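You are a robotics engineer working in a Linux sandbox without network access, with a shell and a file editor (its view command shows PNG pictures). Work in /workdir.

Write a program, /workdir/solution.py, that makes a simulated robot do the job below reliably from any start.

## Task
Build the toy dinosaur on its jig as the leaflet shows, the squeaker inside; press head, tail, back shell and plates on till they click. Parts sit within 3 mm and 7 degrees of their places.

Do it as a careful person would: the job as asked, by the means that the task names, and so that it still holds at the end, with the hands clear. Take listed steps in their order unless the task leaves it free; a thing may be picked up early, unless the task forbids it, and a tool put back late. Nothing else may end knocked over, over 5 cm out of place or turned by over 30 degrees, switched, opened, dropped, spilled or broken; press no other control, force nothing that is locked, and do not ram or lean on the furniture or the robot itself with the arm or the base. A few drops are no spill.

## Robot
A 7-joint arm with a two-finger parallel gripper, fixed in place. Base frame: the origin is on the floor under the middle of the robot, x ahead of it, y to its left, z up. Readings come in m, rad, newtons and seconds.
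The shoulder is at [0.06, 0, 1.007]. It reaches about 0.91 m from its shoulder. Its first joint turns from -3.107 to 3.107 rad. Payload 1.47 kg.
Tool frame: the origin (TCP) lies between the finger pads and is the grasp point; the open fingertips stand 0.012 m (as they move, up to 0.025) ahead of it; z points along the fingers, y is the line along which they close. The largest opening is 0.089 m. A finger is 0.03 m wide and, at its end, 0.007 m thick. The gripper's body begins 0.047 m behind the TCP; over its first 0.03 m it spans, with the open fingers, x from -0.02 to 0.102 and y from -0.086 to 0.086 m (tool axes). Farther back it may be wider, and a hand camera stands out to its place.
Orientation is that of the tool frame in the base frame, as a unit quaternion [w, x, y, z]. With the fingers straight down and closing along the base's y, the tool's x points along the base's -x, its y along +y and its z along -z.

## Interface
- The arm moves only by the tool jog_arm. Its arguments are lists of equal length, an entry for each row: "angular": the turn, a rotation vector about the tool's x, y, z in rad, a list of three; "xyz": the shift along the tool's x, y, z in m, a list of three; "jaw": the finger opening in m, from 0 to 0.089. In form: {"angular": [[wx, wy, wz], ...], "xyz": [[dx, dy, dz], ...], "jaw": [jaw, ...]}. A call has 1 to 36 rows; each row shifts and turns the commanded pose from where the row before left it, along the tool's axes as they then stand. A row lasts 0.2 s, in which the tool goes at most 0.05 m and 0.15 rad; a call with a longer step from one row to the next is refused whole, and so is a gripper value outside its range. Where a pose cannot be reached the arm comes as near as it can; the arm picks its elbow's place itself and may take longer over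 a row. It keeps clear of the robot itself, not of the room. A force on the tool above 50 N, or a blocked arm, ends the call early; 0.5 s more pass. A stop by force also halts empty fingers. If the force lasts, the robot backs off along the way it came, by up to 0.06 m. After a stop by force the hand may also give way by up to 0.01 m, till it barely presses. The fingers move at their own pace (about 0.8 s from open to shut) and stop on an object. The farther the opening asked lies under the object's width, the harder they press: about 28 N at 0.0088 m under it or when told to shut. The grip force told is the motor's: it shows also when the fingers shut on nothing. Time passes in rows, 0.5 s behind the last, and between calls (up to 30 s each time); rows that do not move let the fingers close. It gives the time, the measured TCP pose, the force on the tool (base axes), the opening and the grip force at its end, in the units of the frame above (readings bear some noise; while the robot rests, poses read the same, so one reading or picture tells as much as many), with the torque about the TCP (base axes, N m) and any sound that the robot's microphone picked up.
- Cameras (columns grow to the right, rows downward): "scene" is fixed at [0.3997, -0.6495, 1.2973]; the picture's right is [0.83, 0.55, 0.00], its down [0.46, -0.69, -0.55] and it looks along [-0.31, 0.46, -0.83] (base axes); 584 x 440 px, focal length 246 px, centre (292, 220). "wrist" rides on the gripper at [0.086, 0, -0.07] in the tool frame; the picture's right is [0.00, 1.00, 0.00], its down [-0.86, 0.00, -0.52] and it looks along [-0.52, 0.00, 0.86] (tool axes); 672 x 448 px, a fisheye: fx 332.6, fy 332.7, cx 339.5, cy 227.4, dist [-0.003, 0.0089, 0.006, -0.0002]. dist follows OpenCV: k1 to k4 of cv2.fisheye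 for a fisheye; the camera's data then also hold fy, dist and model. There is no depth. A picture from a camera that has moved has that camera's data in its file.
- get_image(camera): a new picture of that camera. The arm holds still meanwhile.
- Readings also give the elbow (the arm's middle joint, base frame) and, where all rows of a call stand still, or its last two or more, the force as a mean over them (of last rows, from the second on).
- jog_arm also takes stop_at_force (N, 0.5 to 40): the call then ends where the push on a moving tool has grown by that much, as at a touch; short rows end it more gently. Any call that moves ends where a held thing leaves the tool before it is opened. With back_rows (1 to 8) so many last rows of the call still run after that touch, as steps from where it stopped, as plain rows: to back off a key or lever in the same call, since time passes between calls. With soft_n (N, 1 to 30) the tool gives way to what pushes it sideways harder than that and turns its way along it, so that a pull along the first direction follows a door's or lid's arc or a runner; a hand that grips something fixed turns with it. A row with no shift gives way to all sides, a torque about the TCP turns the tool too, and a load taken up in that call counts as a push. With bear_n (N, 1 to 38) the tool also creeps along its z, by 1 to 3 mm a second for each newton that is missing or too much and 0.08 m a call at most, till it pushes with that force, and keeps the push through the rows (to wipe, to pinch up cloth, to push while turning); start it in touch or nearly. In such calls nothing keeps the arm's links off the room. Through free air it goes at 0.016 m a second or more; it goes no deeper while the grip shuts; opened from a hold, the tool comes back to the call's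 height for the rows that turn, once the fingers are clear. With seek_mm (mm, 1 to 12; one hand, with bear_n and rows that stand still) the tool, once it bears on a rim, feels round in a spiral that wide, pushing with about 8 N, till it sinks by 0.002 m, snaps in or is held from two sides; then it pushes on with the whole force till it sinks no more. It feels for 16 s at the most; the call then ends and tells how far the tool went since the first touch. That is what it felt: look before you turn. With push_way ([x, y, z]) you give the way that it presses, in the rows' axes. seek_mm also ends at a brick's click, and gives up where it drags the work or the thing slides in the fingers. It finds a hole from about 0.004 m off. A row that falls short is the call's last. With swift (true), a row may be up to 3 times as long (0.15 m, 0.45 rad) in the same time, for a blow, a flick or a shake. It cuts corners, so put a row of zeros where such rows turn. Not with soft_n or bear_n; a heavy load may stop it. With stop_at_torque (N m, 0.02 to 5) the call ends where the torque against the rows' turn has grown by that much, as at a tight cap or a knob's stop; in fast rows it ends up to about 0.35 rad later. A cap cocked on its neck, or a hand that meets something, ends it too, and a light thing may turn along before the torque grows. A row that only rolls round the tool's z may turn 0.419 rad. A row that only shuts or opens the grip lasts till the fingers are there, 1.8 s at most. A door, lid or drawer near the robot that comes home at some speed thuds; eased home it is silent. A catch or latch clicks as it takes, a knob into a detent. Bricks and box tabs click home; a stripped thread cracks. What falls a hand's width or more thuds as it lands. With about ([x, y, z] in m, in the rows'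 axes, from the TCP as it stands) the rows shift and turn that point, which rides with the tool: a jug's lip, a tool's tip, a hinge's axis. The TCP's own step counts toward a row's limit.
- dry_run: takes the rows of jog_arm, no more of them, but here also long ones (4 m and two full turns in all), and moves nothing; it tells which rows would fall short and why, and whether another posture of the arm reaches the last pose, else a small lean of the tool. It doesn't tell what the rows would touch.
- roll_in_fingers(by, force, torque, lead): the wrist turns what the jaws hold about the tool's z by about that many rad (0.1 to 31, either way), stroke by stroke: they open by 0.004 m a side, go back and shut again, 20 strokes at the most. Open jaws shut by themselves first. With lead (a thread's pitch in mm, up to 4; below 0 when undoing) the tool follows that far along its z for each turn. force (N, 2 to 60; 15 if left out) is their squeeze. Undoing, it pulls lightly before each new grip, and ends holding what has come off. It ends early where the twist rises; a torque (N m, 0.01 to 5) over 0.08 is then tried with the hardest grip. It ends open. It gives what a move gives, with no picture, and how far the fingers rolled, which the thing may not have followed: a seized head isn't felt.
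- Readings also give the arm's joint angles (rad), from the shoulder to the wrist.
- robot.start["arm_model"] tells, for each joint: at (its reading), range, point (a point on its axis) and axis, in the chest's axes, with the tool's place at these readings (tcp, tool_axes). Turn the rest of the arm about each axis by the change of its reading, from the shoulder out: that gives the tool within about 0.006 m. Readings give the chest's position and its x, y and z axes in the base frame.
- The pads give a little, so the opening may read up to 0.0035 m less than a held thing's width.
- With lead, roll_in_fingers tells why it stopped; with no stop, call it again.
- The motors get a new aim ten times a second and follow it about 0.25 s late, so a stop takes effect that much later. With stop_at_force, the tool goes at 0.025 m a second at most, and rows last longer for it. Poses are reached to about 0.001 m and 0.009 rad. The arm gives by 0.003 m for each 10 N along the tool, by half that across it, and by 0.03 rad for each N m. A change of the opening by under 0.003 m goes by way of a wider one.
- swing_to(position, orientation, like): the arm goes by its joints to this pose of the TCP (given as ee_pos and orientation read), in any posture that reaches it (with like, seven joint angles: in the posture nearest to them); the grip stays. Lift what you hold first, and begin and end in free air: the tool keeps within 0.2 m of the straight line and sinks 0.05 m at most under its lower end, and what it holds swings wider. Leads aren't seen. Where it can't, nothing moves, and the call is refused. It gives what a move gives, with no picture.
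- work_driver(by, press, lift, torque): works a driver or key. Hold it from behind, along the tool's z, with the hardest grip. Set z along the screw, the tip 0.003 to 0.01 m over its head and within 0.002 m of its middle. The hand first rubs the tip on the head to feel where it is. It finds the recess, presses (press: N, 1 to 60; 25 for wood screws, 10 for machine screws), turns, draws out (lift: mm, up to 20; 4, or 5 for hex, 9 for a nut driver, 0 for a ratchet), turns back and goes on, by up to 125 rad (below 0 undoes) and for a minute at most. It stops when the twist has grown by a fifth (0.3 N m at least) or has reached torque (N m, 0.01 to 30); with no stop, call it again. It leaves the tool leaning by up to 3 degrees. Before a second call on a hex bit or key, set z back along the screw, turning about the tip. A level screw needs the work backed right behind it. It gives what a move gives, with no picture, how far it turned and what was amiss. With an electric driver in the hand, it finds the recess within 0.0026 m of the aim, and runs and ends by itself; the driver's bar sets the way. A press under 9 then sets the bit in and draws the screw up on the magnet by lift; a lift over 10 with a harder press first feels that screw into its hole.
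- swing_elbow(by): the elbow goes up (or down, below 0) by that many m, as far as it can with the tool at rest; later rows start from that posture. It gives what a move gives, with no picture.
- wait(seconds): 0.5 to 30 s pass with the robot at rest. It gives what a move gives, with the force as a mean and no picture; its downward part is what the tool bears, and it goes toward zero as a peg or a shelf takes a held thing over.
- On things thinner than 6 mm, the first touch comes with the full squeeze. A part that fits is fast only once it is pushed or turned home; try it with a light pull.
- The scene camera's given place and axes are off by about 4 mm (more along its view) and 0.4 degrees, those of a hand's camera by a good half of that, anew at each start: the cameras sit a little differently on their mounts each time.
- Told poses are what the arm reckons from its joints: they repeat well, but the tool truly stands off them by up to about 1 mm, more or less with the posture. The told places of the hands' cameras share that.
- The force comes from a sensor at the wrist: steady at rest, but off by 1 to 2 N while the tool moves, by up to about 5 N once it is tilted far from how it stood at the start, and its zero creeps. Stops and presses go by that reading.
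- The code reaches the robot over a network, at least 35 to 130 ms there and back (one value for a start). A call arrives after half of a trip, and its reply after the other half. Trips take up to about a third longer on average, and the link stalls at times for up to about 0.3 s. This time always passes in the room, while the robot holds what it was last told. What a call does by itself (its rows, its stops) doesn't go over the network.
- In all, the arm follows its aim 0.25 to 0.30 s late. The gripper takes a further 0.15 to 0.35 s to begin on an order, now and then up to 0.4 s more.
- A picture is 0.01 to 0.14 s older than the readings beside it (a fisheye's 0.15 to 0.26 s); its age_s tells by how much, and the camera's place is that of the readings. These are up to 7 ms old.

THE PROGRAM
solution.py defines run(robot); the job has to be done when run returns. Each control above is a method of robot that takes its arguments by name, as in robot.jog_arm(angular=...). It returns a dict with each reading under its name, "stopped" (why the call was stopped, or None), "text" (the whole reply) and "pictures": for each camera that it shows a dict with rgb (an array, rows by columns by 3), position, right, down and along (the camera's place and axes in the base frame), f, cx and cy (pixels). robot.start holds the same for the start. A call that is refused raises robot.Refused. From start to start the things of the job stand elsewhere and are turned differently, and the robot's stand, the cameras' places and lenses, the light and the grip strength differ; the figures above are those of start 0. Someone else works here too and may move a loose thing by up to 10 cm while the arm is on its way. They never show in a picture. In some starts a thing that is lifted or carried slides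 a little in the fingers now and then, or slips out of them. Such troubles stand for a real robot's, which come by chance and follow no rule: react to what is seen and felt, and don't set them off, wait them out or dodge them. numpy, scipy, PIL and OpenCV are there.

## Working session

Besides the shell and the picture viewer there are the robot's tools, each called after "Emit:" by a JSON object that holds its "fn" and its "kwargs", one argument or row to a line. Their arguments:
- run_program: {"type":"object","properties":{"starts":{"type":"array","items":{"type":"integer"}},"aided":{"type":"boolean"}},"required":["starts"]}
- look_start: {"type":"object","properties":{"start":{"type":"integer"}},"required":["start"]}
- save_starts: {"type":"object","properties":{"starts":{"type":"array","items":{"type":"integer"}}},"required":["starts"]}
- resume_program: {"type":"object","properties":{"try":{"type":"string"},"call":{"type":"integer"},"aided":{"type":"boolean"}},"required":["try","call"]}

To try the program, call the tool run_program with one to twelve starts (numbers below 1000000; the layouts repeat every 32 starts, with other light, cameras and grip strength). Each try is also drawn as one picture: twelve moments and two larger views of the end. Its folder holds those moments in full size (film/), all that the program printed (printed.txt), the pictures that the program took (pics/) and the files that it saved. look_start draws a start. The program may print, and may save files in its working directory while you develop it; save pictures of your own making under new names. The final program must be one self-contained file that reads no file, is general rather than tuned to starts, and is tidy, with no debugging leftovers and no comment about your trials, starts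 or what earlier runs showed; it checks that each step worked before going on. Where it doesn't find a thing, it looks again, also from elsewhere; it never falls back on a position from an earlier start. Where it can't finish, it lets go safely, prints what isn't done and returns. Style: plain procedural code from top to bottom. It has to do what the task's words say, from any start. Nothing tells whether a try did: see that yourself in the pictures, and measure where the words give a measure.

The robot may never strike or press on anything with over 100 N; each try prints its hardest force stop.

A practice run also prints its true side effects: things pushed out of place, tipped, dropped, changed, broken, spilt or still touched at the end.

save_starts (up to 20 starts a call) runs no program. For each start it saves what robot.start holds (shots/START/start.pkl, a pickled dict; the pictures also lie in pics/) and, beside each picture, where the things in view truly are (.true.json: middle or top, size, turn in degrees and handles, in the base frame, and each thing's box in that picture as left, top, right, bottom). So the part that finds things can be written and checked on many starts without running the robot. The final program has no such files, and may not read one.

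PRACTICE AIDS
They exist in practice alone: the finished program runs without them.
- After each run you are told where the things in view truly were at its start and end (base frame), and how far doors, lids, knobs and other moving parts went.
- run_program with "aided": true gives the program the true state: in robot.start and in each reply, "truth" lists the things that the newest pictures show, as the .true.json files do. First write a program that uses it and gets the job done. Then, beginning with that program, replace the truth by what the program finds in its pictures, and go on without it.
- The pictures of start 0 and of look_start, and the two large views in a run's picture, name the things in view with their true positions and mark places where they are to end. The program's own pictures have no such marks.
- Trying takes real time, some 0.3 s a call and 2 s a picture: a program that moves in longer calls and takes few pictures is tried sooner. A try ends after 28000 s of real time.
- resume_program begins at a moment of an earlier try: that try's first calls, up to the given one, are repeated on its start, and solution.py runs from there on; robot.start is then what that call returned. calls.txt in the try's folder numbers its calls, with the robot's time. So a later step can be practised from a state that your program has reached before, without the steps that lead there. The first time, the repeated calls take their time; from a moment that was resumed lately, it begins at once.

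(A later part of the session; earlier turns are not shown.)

Emit:
{"fn": "run_program", "kwargs": {
  "starts": [161,166,169,171,176,186,187,188,190,191],
  "aided": true
}}

```text
start 161: the program ran to its end; ended at 1362 s after 879 calls; force stops 0; side effects: none; picture: runs/029_start161/film.png
truly, at the start (base frame, m): figure jig middle [0.534, 0.187, 0.75], turned -45.0 degrees; cream belly shell middle [0.263, 0.519, 0.763], turned -177.0 degrees; dinosaur leg middle [0.63, 0.322, 0.754], turned 19.0 degrees; dinosaur leg middle [0.758, 0.219, 0.754], turned 110.0 degrees; dinosaur leg middle [0.472, 0.118, 0.754], turned 139.0 degrees; dinosaur leg middle [0.785, 0.064, 0.757], turned -125.0 degrees; black squeaker middle [0.48, 0.023, 0.752], turned 19.0 degrees; dinosaur head middle [0.359, 0.44, 0.759], turned -18.0 degrees; dinosaur tail middle [0.452, 0.33, 0.759], turned -88.0 degrees; teal back shell middle [0.284, 0.234, 0.761], turned 105.0 degrees; small red back plate middle [0.658, 0.127, 0.754], turned -113.0 degrees; medium red back plate middle [0.626, 0.379, 0.758], turned -176.0 degrees; medium red back plate middle [0.761, -0.134, 0.745], turned 45.0 degrees; small red back plate middle [0.885, -0.057, 0.754], turned 46.0 degrees; white parts board middle [0.717, -0.006, 0.749], turned -44.0 degrees
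truly, at the end (base frame, m): figure jig middle [0.534, 0.187, 0.75], turned -45.0 degrees; cream belly shell middle [0.534, 0.187, 0.791], turned -45.0 degrees; dinosaur head middle [0.482, 0.238, 0.809], turned -44.0 degrees; dinosaur tail middle [0.587, 0.134, 0.809], turned -44.0 degrees; teal back shell middle [0.534, 0.187, 0.824], turned 135.0 degrees; small red back plate middle [0.565, 0.156, 0.847], turned 136.0 degrees; medium red back plate middle [0.55, 0.171, 0.853], turned 134.0 degrees; large red back plate middle [0.534, 0.187, 0.856], turned -44.0 degrees; medium red back plate middle [0.517, 0.203, 0.853], turned 134.0 degrees; small red back plate middle [0.502, 0.218, 0.847], turned -44.0 degrees; tray of dinosaur shells middle [0.355, 0.388, 0.747], turned -46.0 degrees
The dinosaur is built.

start 166: the program ran to its end; ended at 768 s after 575 calls; force stops 0; side effects: none; picture: runs/029_start166/film.png
truly, at the start (base frame, m): figure jig middle [0.502, -0.045, 0.75], turned -172.0 degrees; cream belly shell middle [0.351, 0.291, 0.762], turned -110.0 degrees; dinosaur leg middle [0.334, -0.46, 0.754], turned 145.0 degrees; dinosaur leg middle [0.587, -0.4, 0.754], turned -59.0 degrees; dinosaur leg middle [0.487, -0.177, 0.754], turned 18.0 degrees; dinosaur leg middle [0.572, -0.346, 0.754], turned -27.0 degrees; black squeaker middle [0.478, -0.306, 0.758], turned -170.0 degrees; dinosaur head middle [0.32, -0.171, 0.755], turned 134.0 degrees; dinosaur tail middle [0.313, 0.135, 0.755], turned -70.0 degrees; teal back shell middle [0.614, 0.231, 0.761], turned 96.0 degrees; small red back plate middle [0.423, -0.203, 0.754], turned 104.0 degrees; medium red back plate middle [0.323, -0.28, 0.758], turned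 -128.0 degrees; large red back plate middle [0.518, -0.355, 0.769], turned -90.0 degrees; medium red back plate middle [0.395, -0.516, 0.758], turned -133.0 degrees; small red back plate middle [0.512, -0.537, 0.754], turned 25.0 degrees; white parts board middle [0.46, -0.355, 0.749], turned -90.0 degrees
truly, at the end (base frame, m): figure jig middle [0.502, -0.045, 0.75], turned -172.0 degrees; cream belly shell middle [0.502, -0.044, 0.791], turned -172.0 degrees; dinosaur leg middle [0.466, -0.031, 0.768], turned -159.0 degrees; dinosaur leg middle [0.534, -0.024, 0.768], turned -89.0 degrees; dinosaur head middle [0.574, -0.034, 0.809], turned -172.0 degrees; dinosaur tail middle [0.428, -0.056, 0.809], turned -171.0 degrees; teal back shell middle [0.502, -0.044, 0.824], turned 8.0 degrees; small red back plate middle [0.459, -0.051, 0.847], turned -174.0 degrees; medium red back plate middle [0.479, -0.048, 0.853], turned 5.0 degrees; large red back plate middle [0.502, -0.044, 0.856], turned 6.0 degrees; medium red back plate middle [0.525, -0.041, 0.853], turned 7.0 degrees; small red back plate middle [0.546, -0.038, 0.847], turned -172.0 degrees; tray of dinosaur shells middle [0.46, 0.195, 0.747], turned -90.0 degrees; dinosaur leaflet middle [0.808, -0.126, 0.873], turned -80.0 degrees
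The dinosaur is built.

start 169: the program ran to its end; ended at 910 s after 617 calls; force stops 0; side effects: none; picture: runs/029_start169/film.png
truly, at the start (base frame, m): figure jig middle [0.481, 0.307, 0.75], turned 89.0 degrees; cream belly shell middle [0.092, 0.48, 0.759], turned 136.0 degrees; dinosaur leg middle [0.819, 0.005, 0.754], turned -32.0 degrees; dinosaur leg middle [0.732, 0.094, 0.76], turned -116.0 degrees; dinosaur leg middle [0.808, 0.239, 0.754], turned 77.0 degrees; dinosaur leg middle [0.68, -0.041, 0.754], turned 141.0 degrees; black squeaker middle [0.841, 0.141, 0.752], turned -66.0 degrees; dinosaur head middle [0.165, 0.543, 0.759], turned -43.0 degrees; dinosaur tail middle [0.457, 0.546, 0.755], turned 86.0 degrees; teal back shell middle [0.243, 0.609, 0.765], turned -48.0 degrees; small red back plate middle [0.67, 0.337, 0.754], turned -138.0 degrees; medium red back plate middle [0.61, 0.232, 0.764], turned -18.0 degrees; large red back plate middle [0.688, 0.186, 0.769], turned -45.0 degrees; medium red back plate middle [0.657, 0.115, 0.764], turned -121.0 degrees; small red back plate middle [0.699, 0.06, 0.76], turned 71.0 degrees; white parts board middle [0.647, 0.145, 0.749], turned -45.0 degrees
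truly, at the end (base frame, m): figure jig middle [0.481, 0.307, 0.75], turned 89.0 degrees; cream belly shell middle [0.481, 0.307, 0.791], turned 89.0 degrees; dinosaur leg middle [0.463, 0.341, 0.768], turned 8.0 degrees; dinosaur leg middle [0.465, 0.273, 0.768], turned -145.0 degrees; dinosaur head middle [0.48, 0.235, 0.809], turned 89.0 degrees; dinosaur tail middle [0.482, 0.382, 0.809], turned 89.0 degrees; teal back shell middle [0.481, 0.307, 0.824], turned -91.0 degrees; small red back plate middle [0.481, 0.263, 0.847], turned -90.0 degrees; medium red back plate middle [0.481, 0.284, 0.853], turned 89.0 degrees; large red back plate middle [0.481, 0.307, 0.856], turned -91.0 degrees; medium red back plate middle [0.482, 0.33, 0.853], turned -93.0 degrees; small red back plate middle [0.482, 0.351, 0.847], turned 89.0 degrees; white parts board middle [0.648, 0.145, 0.749], turned -45.0 degrees
The dinosaur is built.

start 171: the program ran to its end; ended at 833 s after 615 calls; force stops 0; side effects: none; picture: runs/029_start171/film.png
truly, at the start (base frame, m): figure jig middle [0.409, 0.225, 0.75], turned 47.0 degrees; cream belly shell middle [0.134, 0.64, 0.762], turned 158.0 degrees; dinosaur leg middle [0.462, 0.111, 0.754], turned -92.0 degrees; dinosaur leg middle [0.549, 0.265, 0.754], turned 63.0 degrees; dinosaur leg middle [0.522, 0.49, 0.754], turned 123.0 degrees; dinosaur leg middle [0.529, 0.421, 0.754], turned 140.0 degrees; black squeaker middle [0.765, 0.006, 0.752], turned 55.0 degrees; dinosaur head middle [0.329, 0.511, 0.759], turned 58.0 degrees; dinosaur tail middle [0.168, 0.413, 0.755], turned -6.0 degrees; teal back shell middle [0.353, 0.652, 0.761], turned -68.0 degrees; small red back plate middle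 [0.711, 0.296, 0.754], turned 175.0 degrees; medium red back plate middle [0.656, 0.318, 0.758], turned -106.0 degrees; large red back plate middle [0.688, 0.186, 0.769], turned -45.0 degrees; medium red back plate middle [0.637, 0.141, 0.764], turned 129.0 degrees; small red back plate middle [0.7, 0.126, 0.76], turned 76.0 degrees; white parts board middle [0.647, 0.145, 0.749], turned -45.0 degrees
truly, at the end (base frame, m): figure jig middle [0.409, 0.225, 0.75], turned 47.0 degrees; cream belly shell middle [0.409, 0.225, 0.791], turned 47.0 degrees; dinosaur leg middle [0.445, 0.236, 0.768], turned -70.0 degrees; dinosaur leg middle [0.397, 0.189, 0.768], turned 13.0 degrees; dinosaur head middle [0.359, 0.171, 0.809], turned 47.0 degrees; dinosaur tail middle [0.46, 0.279, 0.809], turned 47.0 degrees; teal back shell middle [0.408, 0.224, 0.824], turned -133.0 degrees; small red back plate middle [0.378, 0.192, 0.847], turned 48.0 degrees; medium red back plate middle [0.393, 0.207, 0.853], turned -132.0 degrees; large red back plate middle [0.408, 0.224, 0.856], turned 48.0 degrees; medium red back plate middle [0.424, 0.241, 0.853], turned -133.0 degrees; small red back plate middle [0.438, 0.256, 0.847], turned -130.0 degrees; white parts board middle [0.647, 0.145, 0.749], turned -45.0 degrees
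The dinosaur is built.

start 176: the program ran to its end; ended at 888 s after 601 calls; force stops 0; side effects: none; picture: runs/029_start176/film.png
truly, at the start (base frame, m): figure jig middle [0.455, -0.08, 0.75], turned 3.0 degrees; cream belly shell middle [0.592, 0.097, 0.759], turned 88.0 degrees; dinosaur leg middle [0.567, -0.342, 0.754], turned -26.0 degrees; dinosaur leg middle [0.47, -0.273, 0.76], turned -116.0 degrees; dinosaur leg middle [0.404, 0.044, 0.754], turned 29.0 degrees; dinosaur leg middle [0.583, -0.591, 0.754], turned -166.0 degrees; black squeaker middle [0.629, -0.201, 0.752], turned -106.0 degrees; dinosaur head middle [0.315, 0.177, 0.755], turned 152.0 degrees; dinosaur tail middle [0.331, 0.311, 0.755], turned 83.0 degrees; teal back shell middle [0.463, 0.326, 0.765], turned 28.0 degrees; small red back plate middle [0.637, -0.347, 0.754], turned -155.0 degrees; medium red back plate middle [0.54, -0.252, 0.764], turned -27.0 degrees; large red back plate middle [0.518, -0.305, 0.769], turned -90.0 degrees; medium red back plate middle [0.401, -0.509, 0.758], turned -77.0 degrees; small red back plate middle [0.47, -0.369, 0.76], turned -161.0 degrees; white parts board middle [0.46, -0.305, 0.749], turned -90.0 degrees
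truly, at the end (base frame, m): figure jig middle [0.455, -0.08, 0.75], turned 3.0 degrees; cream belly shell middle [0.455, -0.08, 0.791], turned 4.0 degrees; dinosaur leg middle [0.487, -0.059, 0.768], turned -41.0 degrees; dinosaur leg middle [0.42, -0.067, 0.768], turned 79.0 degrees; dinosaur head middle [0.382, -0.085, 0.809], turned 4.0 degrees; dinosaur tail middle [0.53, -0.075, 0.809], turned 4.0 degrees; teal back shell middle [0.454, -0.08, 0.824], turned 4.0 degrees; small red back plate middle [0.498, -0.078, 0.847], turned 6.0 degrees; medium red back plate middle [0.477, -0.079, 0.853], turned 4.0 degrees; large red back plate middle [0.454, -0.08, 0.856], turned 4.0 degrees; medium red back plate middle [0.431, -0.082, 0.853], turned 4.0 degrees; small red back plate middle [0.411, -0.083, 0.847], turned -177.0 degrees; white parts board middle [0.46, -0.305, 0.749], turned -90.0 degrees; dinosaur leaflet middle [0.787, -0.03, 0.873], turned -84.0 degrees
The dinosaur is built.

start 186: the program ran to its end; ended at 878 s after 640 calls; force stops 0; side effects: none; picture: runs/029_start186/film.png
truly, at the start (base frame, m): figure jig middle [0.429, -0.043, 0.75], turned 174.0 degrees; cream belly shell middle [0.319, 0.323, 0.761], turned -171.0 degrees; dinosaur leg middle [0.437, -0.481, 0.754], turned 71.0 degrees; dinosaur leg middle [0.584, -0.093, 0.754], turned 59.0 degrees; dinosaur leg middle [0.485, -0.537, 0.754], turned 140.0 degrees; dinosaur leg middle [0.445, -0.151, 0.754], turned 42.0 degrees; black squeaker middle [0.303, -0.256, 0.752], turned -70.0 degrees; dinosaur head middle [0.639, 0.067, 0.755], turned 89.0 degrees; dinosaur tail middle [0.31, 0.22, 0.755], turned 115.0 degrees; teal back shell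 middle [0.673, 0.283, 0.761], turned -113.0 degrees; small red back plate middle [0.637, -0.157, 0.754], turned 138.0 degrees; medium red back plate middle [0.55, -0.131, 0.758], turned 9.0 degrees; large red back plate middle [0.518, -0.305, 0.769], turned -90.0 degrees; medium red back plate middle [0.486, -0.348, 0.764], turned -134.0 degrees; small red back plate middle [0.565, -0.428, 0.745], turned -26.0 degrees; white parts board middle [0.46, -0.305, 0.749], turned -90.0 degrees
truly, at the end (base frame, m): figure jig middle [0.429, -0.043, 0.75], turned 174.0 degrees; cream belly shell middle [0.428, -0.043, 0.791], turned 174.0 degrees; dinosaur leg middle [0.397, -0.021, 0.768], turned 113.0 degrees; dinosaur leg middle [0.464, -0.031, 0.768], turned 58.0 degrees; dinosaur head middle [0.5, -0.051, 0.809], turned 174.0 degrees; dinosaur tail middle [0.354, -0.035, 0.809], turned 174.0 degrees; teal back shell middle [0.428, -0.043, 0.824], turned 174.0 degrees; small red back plate middle [0.385, -0.038, 0.847], turned -5.0 degrees; medium red back plate middle [0.406, -0.041, 0.853], turned -5.0 degrees; large red back plate middle [0.428, -0.043, 0.856], turned -6.0 degrees; medium red back plate middle [0.451, -0.046, 0.853], turned -6.0 degrees; small red back plate middle [0.472, -0.048, 0.847], turned -6.0 degrees; dinosaur leaflet middle [0.803, -0.034, 0.873], turned -100.0 degrees; white parts board middle [0.459, -0.305, 0.749], turned -90.0 degrees
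The dinosaur is built.

start 187: the program ran to its end; ended at 854 s after 599 calls; force stops 0; side effects: none; picture: runs/029_start187/film.png
truly, at the start (base frame, m): figure jig middle [0.421, -0.057, 0.75], turned -81.0 degrees; cream belly shell middle [0.253, 0.229, 0.759], turned -116.0 degrees; dinosaur leg middle [0.631, -0.332, 0.754], turned 26.0 degrees; dinosaur leg middle [0.28, -0.324, 0.754], turned -64.0 degrees; dinosaur leg middle [0.557, -0.002, 0.754], turned -179.0 degrees; dinosaur leg middle [0.422, -0.565, 0.754], turned -3.0 degrees; black squeaker middle [0.286, -0.379, 0.752], turned 155.0 degrees; dinosaur head middle [0.309, -0.136, 0.755], turned 103.0 degrees; dinosaur tail middle [0.652, 0.299, 0.755], turned 129.0 degrees; teal back shell middle [0.387, 0.3, 0.765], turned -52.0 degrees; small red back plate middle [0.524, -0.092, 0.754], turned -150.0 degrees; medium red back plate middle [0.523, -0.181, 0.758], turned 59.0 degrees; large red back plate middle [0.468, -0.305, 0.769], turned -90.0 degrees; medium red back plate middle [0.568, -0.335, 0.758], turned 63.0 degrees; small red back plate middle [0.628, -0.461, 0.754], turned -131.0 degrees; tray of dinosaur shells middle [0.41, 0.245, 0.747], turned -90.0 degrees
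truly, at the end (base frame, m): figure jig middle [0.421, -0.057, 0.75], turned -81.0 degrees; cream belly shell middle [0.421, -0.058, 0.791], turned -81.0 degrees; dinosaur leg middle [0.408, -0.094, 0.768], turned -35.0 degrees; dinosaur leg middle [0.445, -0.088, 0.768], turned -126.0 degrees; dinosaur head middle [0.41, 0.014, 0.81], turned -81.0 degrees; dinosaur tail middle [0.433, -0.132, 0.809], turned -81.0 degrees; teal back shell middle [0.421, -0.058, 0.824], turned 99.0 degrees; small red back plate middle [0.414, -0.014, 0.847], turned -81.0 degrees; medium red back plate middle [0.418, -0.035, 0.853], turned -81.0 degrees; large red back plate middle [0.421, -0.058, 0.856], turned -81.0 degrees; medium red back plate middle [0.425, -0.08, 0.853], turned 100.0 degrees; small red back plate middle [0.428, -0.101, 0.847], turned -81.0 degrees; dinosaur leaflet middle [0.699, -0.067, 0.873], turned -89.0 degrees; white parts board middle [0.41, -0.305, 0.749], turned -90.0 degrees
The dinosaur is built.

start 188: the program ran to its end; ended at 917 s after 643 calls; force stops 0; side effects: none; picture: runs/029_start188/film.png
truly, at the start (base frame, m): figure jig middle [0.421, 0.16, 0.75], turned -171.0 degrees; cream belly shell middle [0.14, 0.482, 0.763], turned 47.0 degrees; dinosaur leg middle [0.533, 0.079, 0.754], turned 49.0 degrees; dinosaur leg middle [0.652, 0.271, 0.754], turned 46.0 degrees; dinosaur leg middle [0.763, -0.015, 0.76], turned 48.0 degrees; dinosaur leg middle [0.704, -0.045, 0.76], turned 6.0 degrees; black squeaker middle [0.671, 0.223, 0.752], turned 103.0 degrees; dinosaur head middle [0.245, 0.334, 0.759], turned -63.0 degrees; dinosaur tail middle [0.587, 0.326, 0.755], turned -68.0 degrees; teal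 back shell middle [0.265, 0.507, 0.765], turned -70.0 degrees; medium red back plate middle [0.725, 0.173, 0.745], turned -100.0 degrees; large red back plate middle [0.723, 0.08, 0.769], turned -45.0 degrees; medium red back plate middle [0.777, 0.026, 0.766], turned -45.0 degrees; small red back plate middle [0.899, 0.119, 0.754], turned 91.0 degrees; white parts board middle [0.682, 0.039, 0.749], turned -45.0 degrees
truly, at the end (base frame, m): figure jig middle [0.421, 0.16, 0.75], turned -171.0 degrees; cream belly shell middle [0.42, 0.161, 0.791], turned -171.0 degrees; dinosaur leg middle [0.451, 0.181, 0.768], turned 62.0 degrees; dinosaur leg middle [0.384, 0.174, 0.768], turned 75.0 degrees; dinosaur head middle [0.491, 0.172, 0.809], turned -171.0 degrees; dinosaur tail middle [0.346, 0.148, 0.809], turned -170.0 degrees; teal back shell middle [0.42, 0.161, 0.824], turned -171.0 degrees; small red back plate middle [0.464, 0.168, 0.847], turned 8.0 degrees; medium red back plate middle [0.397, 0.157, 0.853], turned 10.0 degrees; large red back plate middle [0.42, 0.161, 0.856], turned 9.0 degrees; medium red back plate middle [0.443, 0.164, 0.853], turned 10.0 degrees; small red back plate middle [0.377, 0.153, 0.847], turned -171.0 degrees; white parts board middle [0.683, 0.038, 0.749], turned -45.0 degrees
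The dinosaur is built.

start 190: the program ran to its end; ended at 816 s after 571 calls; force stops 0; side effects: none; picture: runs/029_start190/film.png
truly, at the start (base frame, m): figure jig middle [0.375, -0.074, 0.75], turned 86.0 degrees; cream belly shell middle [0.405, 0.193, 0.763], turned -130.0 degrees; dinosaur leg middle [0.498, -0.519, 0.754], turned 30.0 degrees; dinosaur leg middle [0.452, -0.45, 0.76], turned 175.0 degrees; dinosaur leg middle [0.556, -0.115, 0.754], turned 93.0 degrees; dinosaur leg middle [0.403, -0.21, 0.754], turned -66.0 degrees; black squeaker middle [0.332, -0.361, 0.752], turned -37.0 degrees; dinosaur head middle [0.598, -0.033, 0.755], turned 64.0 degrees; dinosaur tail middle [0.476, 0.071, 0.759], turned -160.0 degrees; teal back shell middle [0.653, 0.243, 0.761], turned 110.0 degrees; small red back plate middle [0.581, -0.201, 0.754], turned 108.0 degrees; medium red back plate middle [0.62, -0.146, 0.758], turned -99.0 degrees; large red back plate middle [0.518, -0.355, 0.769], turned -90.0 degrees; medium red back plate middle [0.436, -0.585, 0.758], turned -137.0 degrees; small red back plate middle [0.477, -0.414, 0.76], turned 104.0 degrees; tray of dinosaur shells middle [0.454, 0.195, 0.747], turned -90.0 degrees
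truly, at the end (base frame, m): figure jig middle [0.375, -0.074, 0.75], turned 86.0 degrees; cream belly shell middle [0.375, -0.073, 0.791], turned 86.0 degrees; dinosaur leg middle [0.397, -0.041, 0.768], turned 77.0 degrees; dinosaur leg middle [0.359, -0.038, 0.768], turned -125.0 degrees; dinosaur leg middle [0.388, -0.109, 0.768], turned -60.0 degrees; dinosaur head middle [0.37, -0.145, 0.809], turned 85.0 degrees; dinosaur tail middle [0.381, 0.002, 0.809], turned 86.0 degrees; teal back shell middle [0.375, -0.073, 0.824], turned 86.0 degrees; small red back plate middle [0.372, -0.117, 0.847], turned 85.0 degrees; medium red back plate middle [0.377, -0.051, 0.853], turned 84.0 degrees; large red back plate middle [0.375, -0.073, 0.856], turned 85.0 degrees; medium red back plate middle [0.374, -0.096, 0.853], turned -96.0 degrees; small red back plate middle [0.379, -0.03, 0.847], turned 87.0 degrees; dinosaur leaflet middle [0.788, -0.131, 0.873], turned -84.0 degrees; white parts board middle [0.46, -0.355, 0.749], turned -90.0 degrees
The dinosaur is built.

start 191: the program ran to its end; ended at 903 s after 642 calls; force stops 0; side effects: none; picture: runs/029_start191/film.png
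truly, at the start (base frame, m): figure jig middle [0.474, 0.3, 0.75], turned -55.0 degrees; cream belly shell middle [0.19, 0.404, 0.759], turned 134.0 degrees; dinosaur leg middle [0.539, 0.079, 0.754], turned -63.0 degrees; dinosaur leg middle [0.688, 0.344, 0.754], turned 128.0 degrees; dinosaur leg middle [0.808, 0.146, 0.754], turned -130.0 degrees; dinosaur leg middle [0.377, 0.237, 0.754], turned 135.0 degrees; black squeaker middle [0.612, 0.169, 0.758], turned -40.0 degrees; dinosaur head middle [0.258, 0.758, 0.755], turned -74.0 degrees; dinosaur tail middle [0.279, 0.283, 0.755], turned 114.0 degrees; teal back shell middle [0.455, 0.534, 0.761], turned 140.0 degrees; small red back plate middle [0.698, 0.295, 0.754], turned 89.0 degrees; medium red back plate middle [0.492, 0.418, 0.758], turned -130.0 degrees; large red back plate middle [0.688, 0.186, 0.769], turned -45.0 degrees; medium red back plate middle [0.905, 0.079, 0.758], turned 57.0 degrees; small red back plate middle [0.694, 0.114, 0.76], turned 93.0 degrees; white parts board middle [0.647, 0.145, 0.749], turned -45.0 degrees
truly, at the end (base frame, m): figure jig middle [0.474, 0.3, 0.75], turned -55.0 degrees; dinosaur head middle [0.433, 0.359, 0.809], turned -55.0 degrees; dinosaur tail middle [0.516, 0.238, 0.809], turned -56.0 degrees; teal back shell middle [0.474, 0.3, 0.824], turned 124.0 degrees; small red back plate middle [0.499, 0.263, 0.847], turned 124.0 degrees; medium red back plate middle [0.461, 0.319, 0.853], turned 124.0 degrees; large red back plate middle [0.474, 0.3, 0.856], turned -57.0 degrees; medium red back plate middle [0.487, 0.281, 0.853], turned -55.0 degrees; small red back plate middle [0.449, 0.336, 0.847], turned 123.0 degrees; white parts board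 middle [0.647, 0.145, 0.749], turned -45.0 degrees
The dinosaur is built.
```

```bash
cd /workdir && sed -i "s/    if f=='LAYOUT': return False/    if f=='LAYOUT' or f=='has_stayed' and 'True' in l: return False/" dev/an.py && python3 dev/an.py 029 161 166 169 171 176 186 187 188 190 191 | grep -v "^  (" | cut -c1-140
```

```text
== 161
172s c112 v26 has_stayed False [0. 0. 0.]
172s c112 v26 pick_up False gap -1.0/22.5
246s c148 v34 hover BLOCKED h12 short 17.9 F[-0.6, -0.4, 0.1]
247s c150 v35 aim hand q0.81 [-0. -0.4 -0.7] [-0.1 0.4 -0.1] truth [-0.8 0.6 -0.3] L0 goal None
247s c150 v35 set_in FAILED short 25.7 F[-0.3, -0.6, 0.2]
248s c151 v35 give_up LOST leg
445s c268 v60 STOPPED the held thing left the tool; the commanded pose is now the measured one
445s c268 v60 travel FAILED miss 174.9 goal [533.6 188. 864.4] j [0.4 0.3 0. 2. -0. 0.9 -0.4] at [0.2 0.1 0. 2.3 -0. 0.8 -0.1]
446s c269 v60 give_up LOST squeaker
507s c294 v68 plan_step squeaker STAGE-lying c14.8(p0.4 q2.2) y4 s-6 d4 t29/60 m7
577s c324 v72 plan_step squeaker c7.6(p3.2 q2.1) y0 s-3 d3 t30/60 m7
624s c341 v74 aim hand q0.64 [-3.4 -0.4 1.5] [-0.2 9.8 -0. ] truth [1.3 0.6 -2.2] L0 goal [0.3 -1.2 0.2]
735s c419 v87 HEARD thud
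736s c420 v87 STOPPED the held thing left the tool; the commanded pose is now the measured one
736s c420 v87 travel FAILED miss 308.6 goal [558.2 164.8 871.4] j [0.4 0.2 0. 2.1 -0.4 0.8 -1.7] at [0.8 0.5 0.1 1.7 -0.2 1.2 -0.7]
737s c421 v87 give_up LOST tail
769s c446 v95 plan_step tail STAGE-asitis c22.0(p0.4 q0.0) y5 s0 d5 t2/2 m7
837s c480 v99 roll_over 3N:6.6 moved 23 F[0.0, -0.6, 0.8]
1038s c640 v129 set_in ok short 1.4 F[0.3, -0.6, 0.8] 3N:4.9 5N:0.0 3N:4.1 5N:0.0 3N:14.1
1104s c692 v140 plan_step medium plate STAGE-lying c20.5(p2.3 q0.4) y2.5 s0 d2 t0/0 m7
1146s c719 v144 plan_step medium plate STAGE-slot c12.2(p3.1 q0.3) y2.5 s-12 d2 t60/30 m7
1221s c775 v152 locate FAILED back
1221s c775 v152 aim hand q0.75 [0.1 0.1 -0.1] [0.2 -0.1 -0.4] truth [-0.4 0.4 0.2] L0 goal None
1221s c775 v152 set_in FAILED short 16.3 F[0.3, 0.1, 0.2]
1221s c775 v152 deliver FAILED gap 9.9
1238s c788 v154 give_up set down
1303s c839 v165 plan_step small plate c6.6(p3.1 q1.8) y0 s0 d2 t45/45 m7
1362s c879 v172 END cpu 337.398031817 MB 351 [('leg', 2), ('squeaker', 1.25), ('tail', 1.5), ('medium plate', 1.5)]
== 166
152s c97 v22 set_in ok short 0.1 F[-0.1, -0.2, -0.1] 3N:5.5 5N:0.4 3N:10.0
426s c309 v63 plan_step tail c3.2(p0.3 q1.5) y0 s8 d3 t30/30 m7
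768s c575 v114 END cpu 106.032681071 MB 351 []
== 169
159s c100 v22 set_in ok short -0.8 F[-0.5, -0.1, 0.9] 3N:5.7 5N:0.0 3N:11.1
308s c197 v43 inspect belly [93.7 481.1 759. ] r0.07 -> belly [92.8 480.6 759.2] q0.83 L0 h-45 views 3 truth [0.8 0.6 0.2] L0
716s c484 v96 aim hand q0.47 [0.6 -0.4 -0.1] [-0.6 -33.7 0. ] truth [-0.1 -0.8 -0.4] L1 goal [-0.3 0.6 -0.3]
722s c488 v97 aim hand q0.55 [-0.2 0. -3. ] [0.3 31.2 0.2] truth [0.3 1.5 2. ] L33 goal [-0.3 1.3 -0. ]
831s c562 v111 HEARD pop
846s c573 v111 press small plate False 3N:11.8 6N:0.0
860s c586 v115 sits small plate near [-0.4 1.2 2.1] -0.0 cs0.90
867s c592 v117 sits small plate near [-0. 1.6 2.2] 0.8 cs0.87
878s c598 v117 press small plate False 3N:12.1 6N:0.0
897s c611 v119 press small plate False 3N:11.9 6N:0.0
906s c615 v119 press medium plate True 3N:12.9
910s c617 v119 END cpu 200.437057683 MB 353 []
== 171
436s c314 v63 STOPPED stopped in row 2: the held thing left the tool; the commanded pose is now the measured one
436s c314 v63 pick_up False gap 18.0/18.6
437s c315 v63 give_up LOST tail
833s c615 v124 END cpu 121.740107226 MB 353 [('tail', 1)]
== 176
424s c272 v59 plan_step head c3.7(p1.2 q1.4) y0 s0 d2 t15/15 m7
879s c591 v117 sits small plate near [-2.2 -0.7 0. ] 0.2 cs0.93
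888s c598 v119 END cpu 141.73425345 MB 351 []
== 186
429s c307 v62 plan_step tail c3.2(p0.3 q1.5) y0 s8 d3 t30/30 m7
728s c538 v106 plan_step small plate STAGE-lying c18.8(p0.8 q0.2) y2.5 s0 d2 t0/0 m7
769s c564 v110 plan_step small plate STAGE-slot c14.3(p4.4 q1.1) y2.5 s-12 d2 t60/30 m7
809s c585 v112 aim hand q0.77 [1.1 -0. 0.4] [-1. 2. -1.2] truth [-0.6 -0.1 0.1] L0 goal [-2.3 1.9 -0.2]
814s c589 v113 aim hand q0.79 [0.4 -0.2 -0.1] [-0. 1. 0.1] truth [-0.8 -0.1 -0.1] L2 goal [-2.2 2.1 -0.2]
878s c639 v122 END cpu 122.352333092 MB 350 [('small plate', 0.5)]
== 187
386s c270 v55 plan_step head c3.2(p1.2 q1.1) y0 s-6 d3 t15/15 m7
594s c406 v78 plan_step small plate c4.3(p4.1 q0.1) y0 s0 d5 t15/15 m7
854s c598 v115 END cpu 93.270671812 MB 354 []
== 188
313s c207 v43 aim hand q0.69 [-0.3 -0.1 -4.6] [-3. 0.5 0.1] truth [0. 0.7 0.3] L5 goal [0.2 0.1 -0.2]
544s c391 v78 plan_step small plate c8.2(p2.0 q1.6) y2.5 s-12 d4 t45/45 m7
598s c430 v85 plan_step medium plate STAGE-lying c19.0(p0.8 q0.5) y2.5 s0 d2 t0/0 m7
641s c456 v89 plan_step medium plate STAGE-slot c12.3(p3.1 q0.4) y2.5 s-12 d2 t60/30 m7
917s c641 v122 END cpu 186.560209348 MB 352 [('medium plate', 0.5)]
== 190
816s c571 v113 END cpu 97.868976489 MB 357 []
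== 191
125s c74 v19 has_stayed False [0. 0. 0.]
125s c74 v19 pick_up False gap -1.0/22.5
140s c84 v22 inspect leg [807.3 145.6 754. ] r0.07 -> None views 3
634s c449 v93 plan_step medium plate c8.3(p4.9 q1.1) y0 s-10 d7 t60/60 m7
729s c511 v103 HEARD snap, pop
744s c521 v103 press large plate False 3N:12.7 6N:0.0
801s c564 v110 press medium plate False 3N:11.1 6N:-0.1
858s c607 v117 press small plate False 3N:10.7 6N:0.0
882s c626 v121 press small plate False 3N:10.0 6N:0.0
888s c631 v121 press medium plate False 3N:11.9 6N:0.0
894s c636 v121 press large plate False 3N:12.1 6N:0.0
900s c640 v121 press medium plate True 3N:11.3
903s c642 v121 END cpu 123.979722435 MB 352 [('leg', 1)]
```

```bash
cd /workdir && ls && wc -l src/*.py && cat mk.sh && diff -rq src src_v3; ls dev
```

```text
__pycache__
dev
mk.sh
pics
runs
shots
show.sh
solution.py
src
src_v1
src_v2
src_v3
start0
truth.py
    99 src/0_head.py
    59 src/a_geom.py
   180 src/b_shapes.py
   286 src/c_vision.py
    69 src/d_arm.py
   150 src/e_room.py
   194 src/f_motion.py
   150 src/g_survey.py
   263 src/h_parts.py
   230 src/i_plan.py
   220 src/j_handle.py
   262 src/z_run.py
  2162 total
#!/bin/sh
# usage: mk.sh [dev file ...]  -> solution.py
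cd /workdir; cat src/*.py "$@" > solution.py; python3 -m py_compile solution.py && wc -l solution.py
an.py
b_shapes_old.py
c_vision_old.py
cfg.py
drop.py
e1.py
e2.py
e3.py
ed.py
f_belly.py
f_belly2.py
f_big.py
f_board.py
f_jig.py
f_small.py
lay
lib0.py
mont.py
mount2.pkl
o1.py
o2.py
o3.py
o4.py
o5.py
o6.py
o7.py
o8.py
o9.py
p1.py
p2.py
p3.py
p4.py
p5.py
p6.py
p7.py
p8.py
p9.py
par_back.pkl
par_belly.pkl
par_belly2.pkl
par_head.pkl
par_tail.pkl
par_tail2.pkl
q1.py
q2.py
q3.py
roll.py
t1.py
t10.py
t11.py
t12.py
t2.py
t3.py
t4.py
t5.py
t6.py
t7.py
t8.py
t9.py
trace.py
vt.py
x1.py
x2.py
x3.py
x4.py
x5.py
x6.py
xb.py
xd.py
xl.py
```

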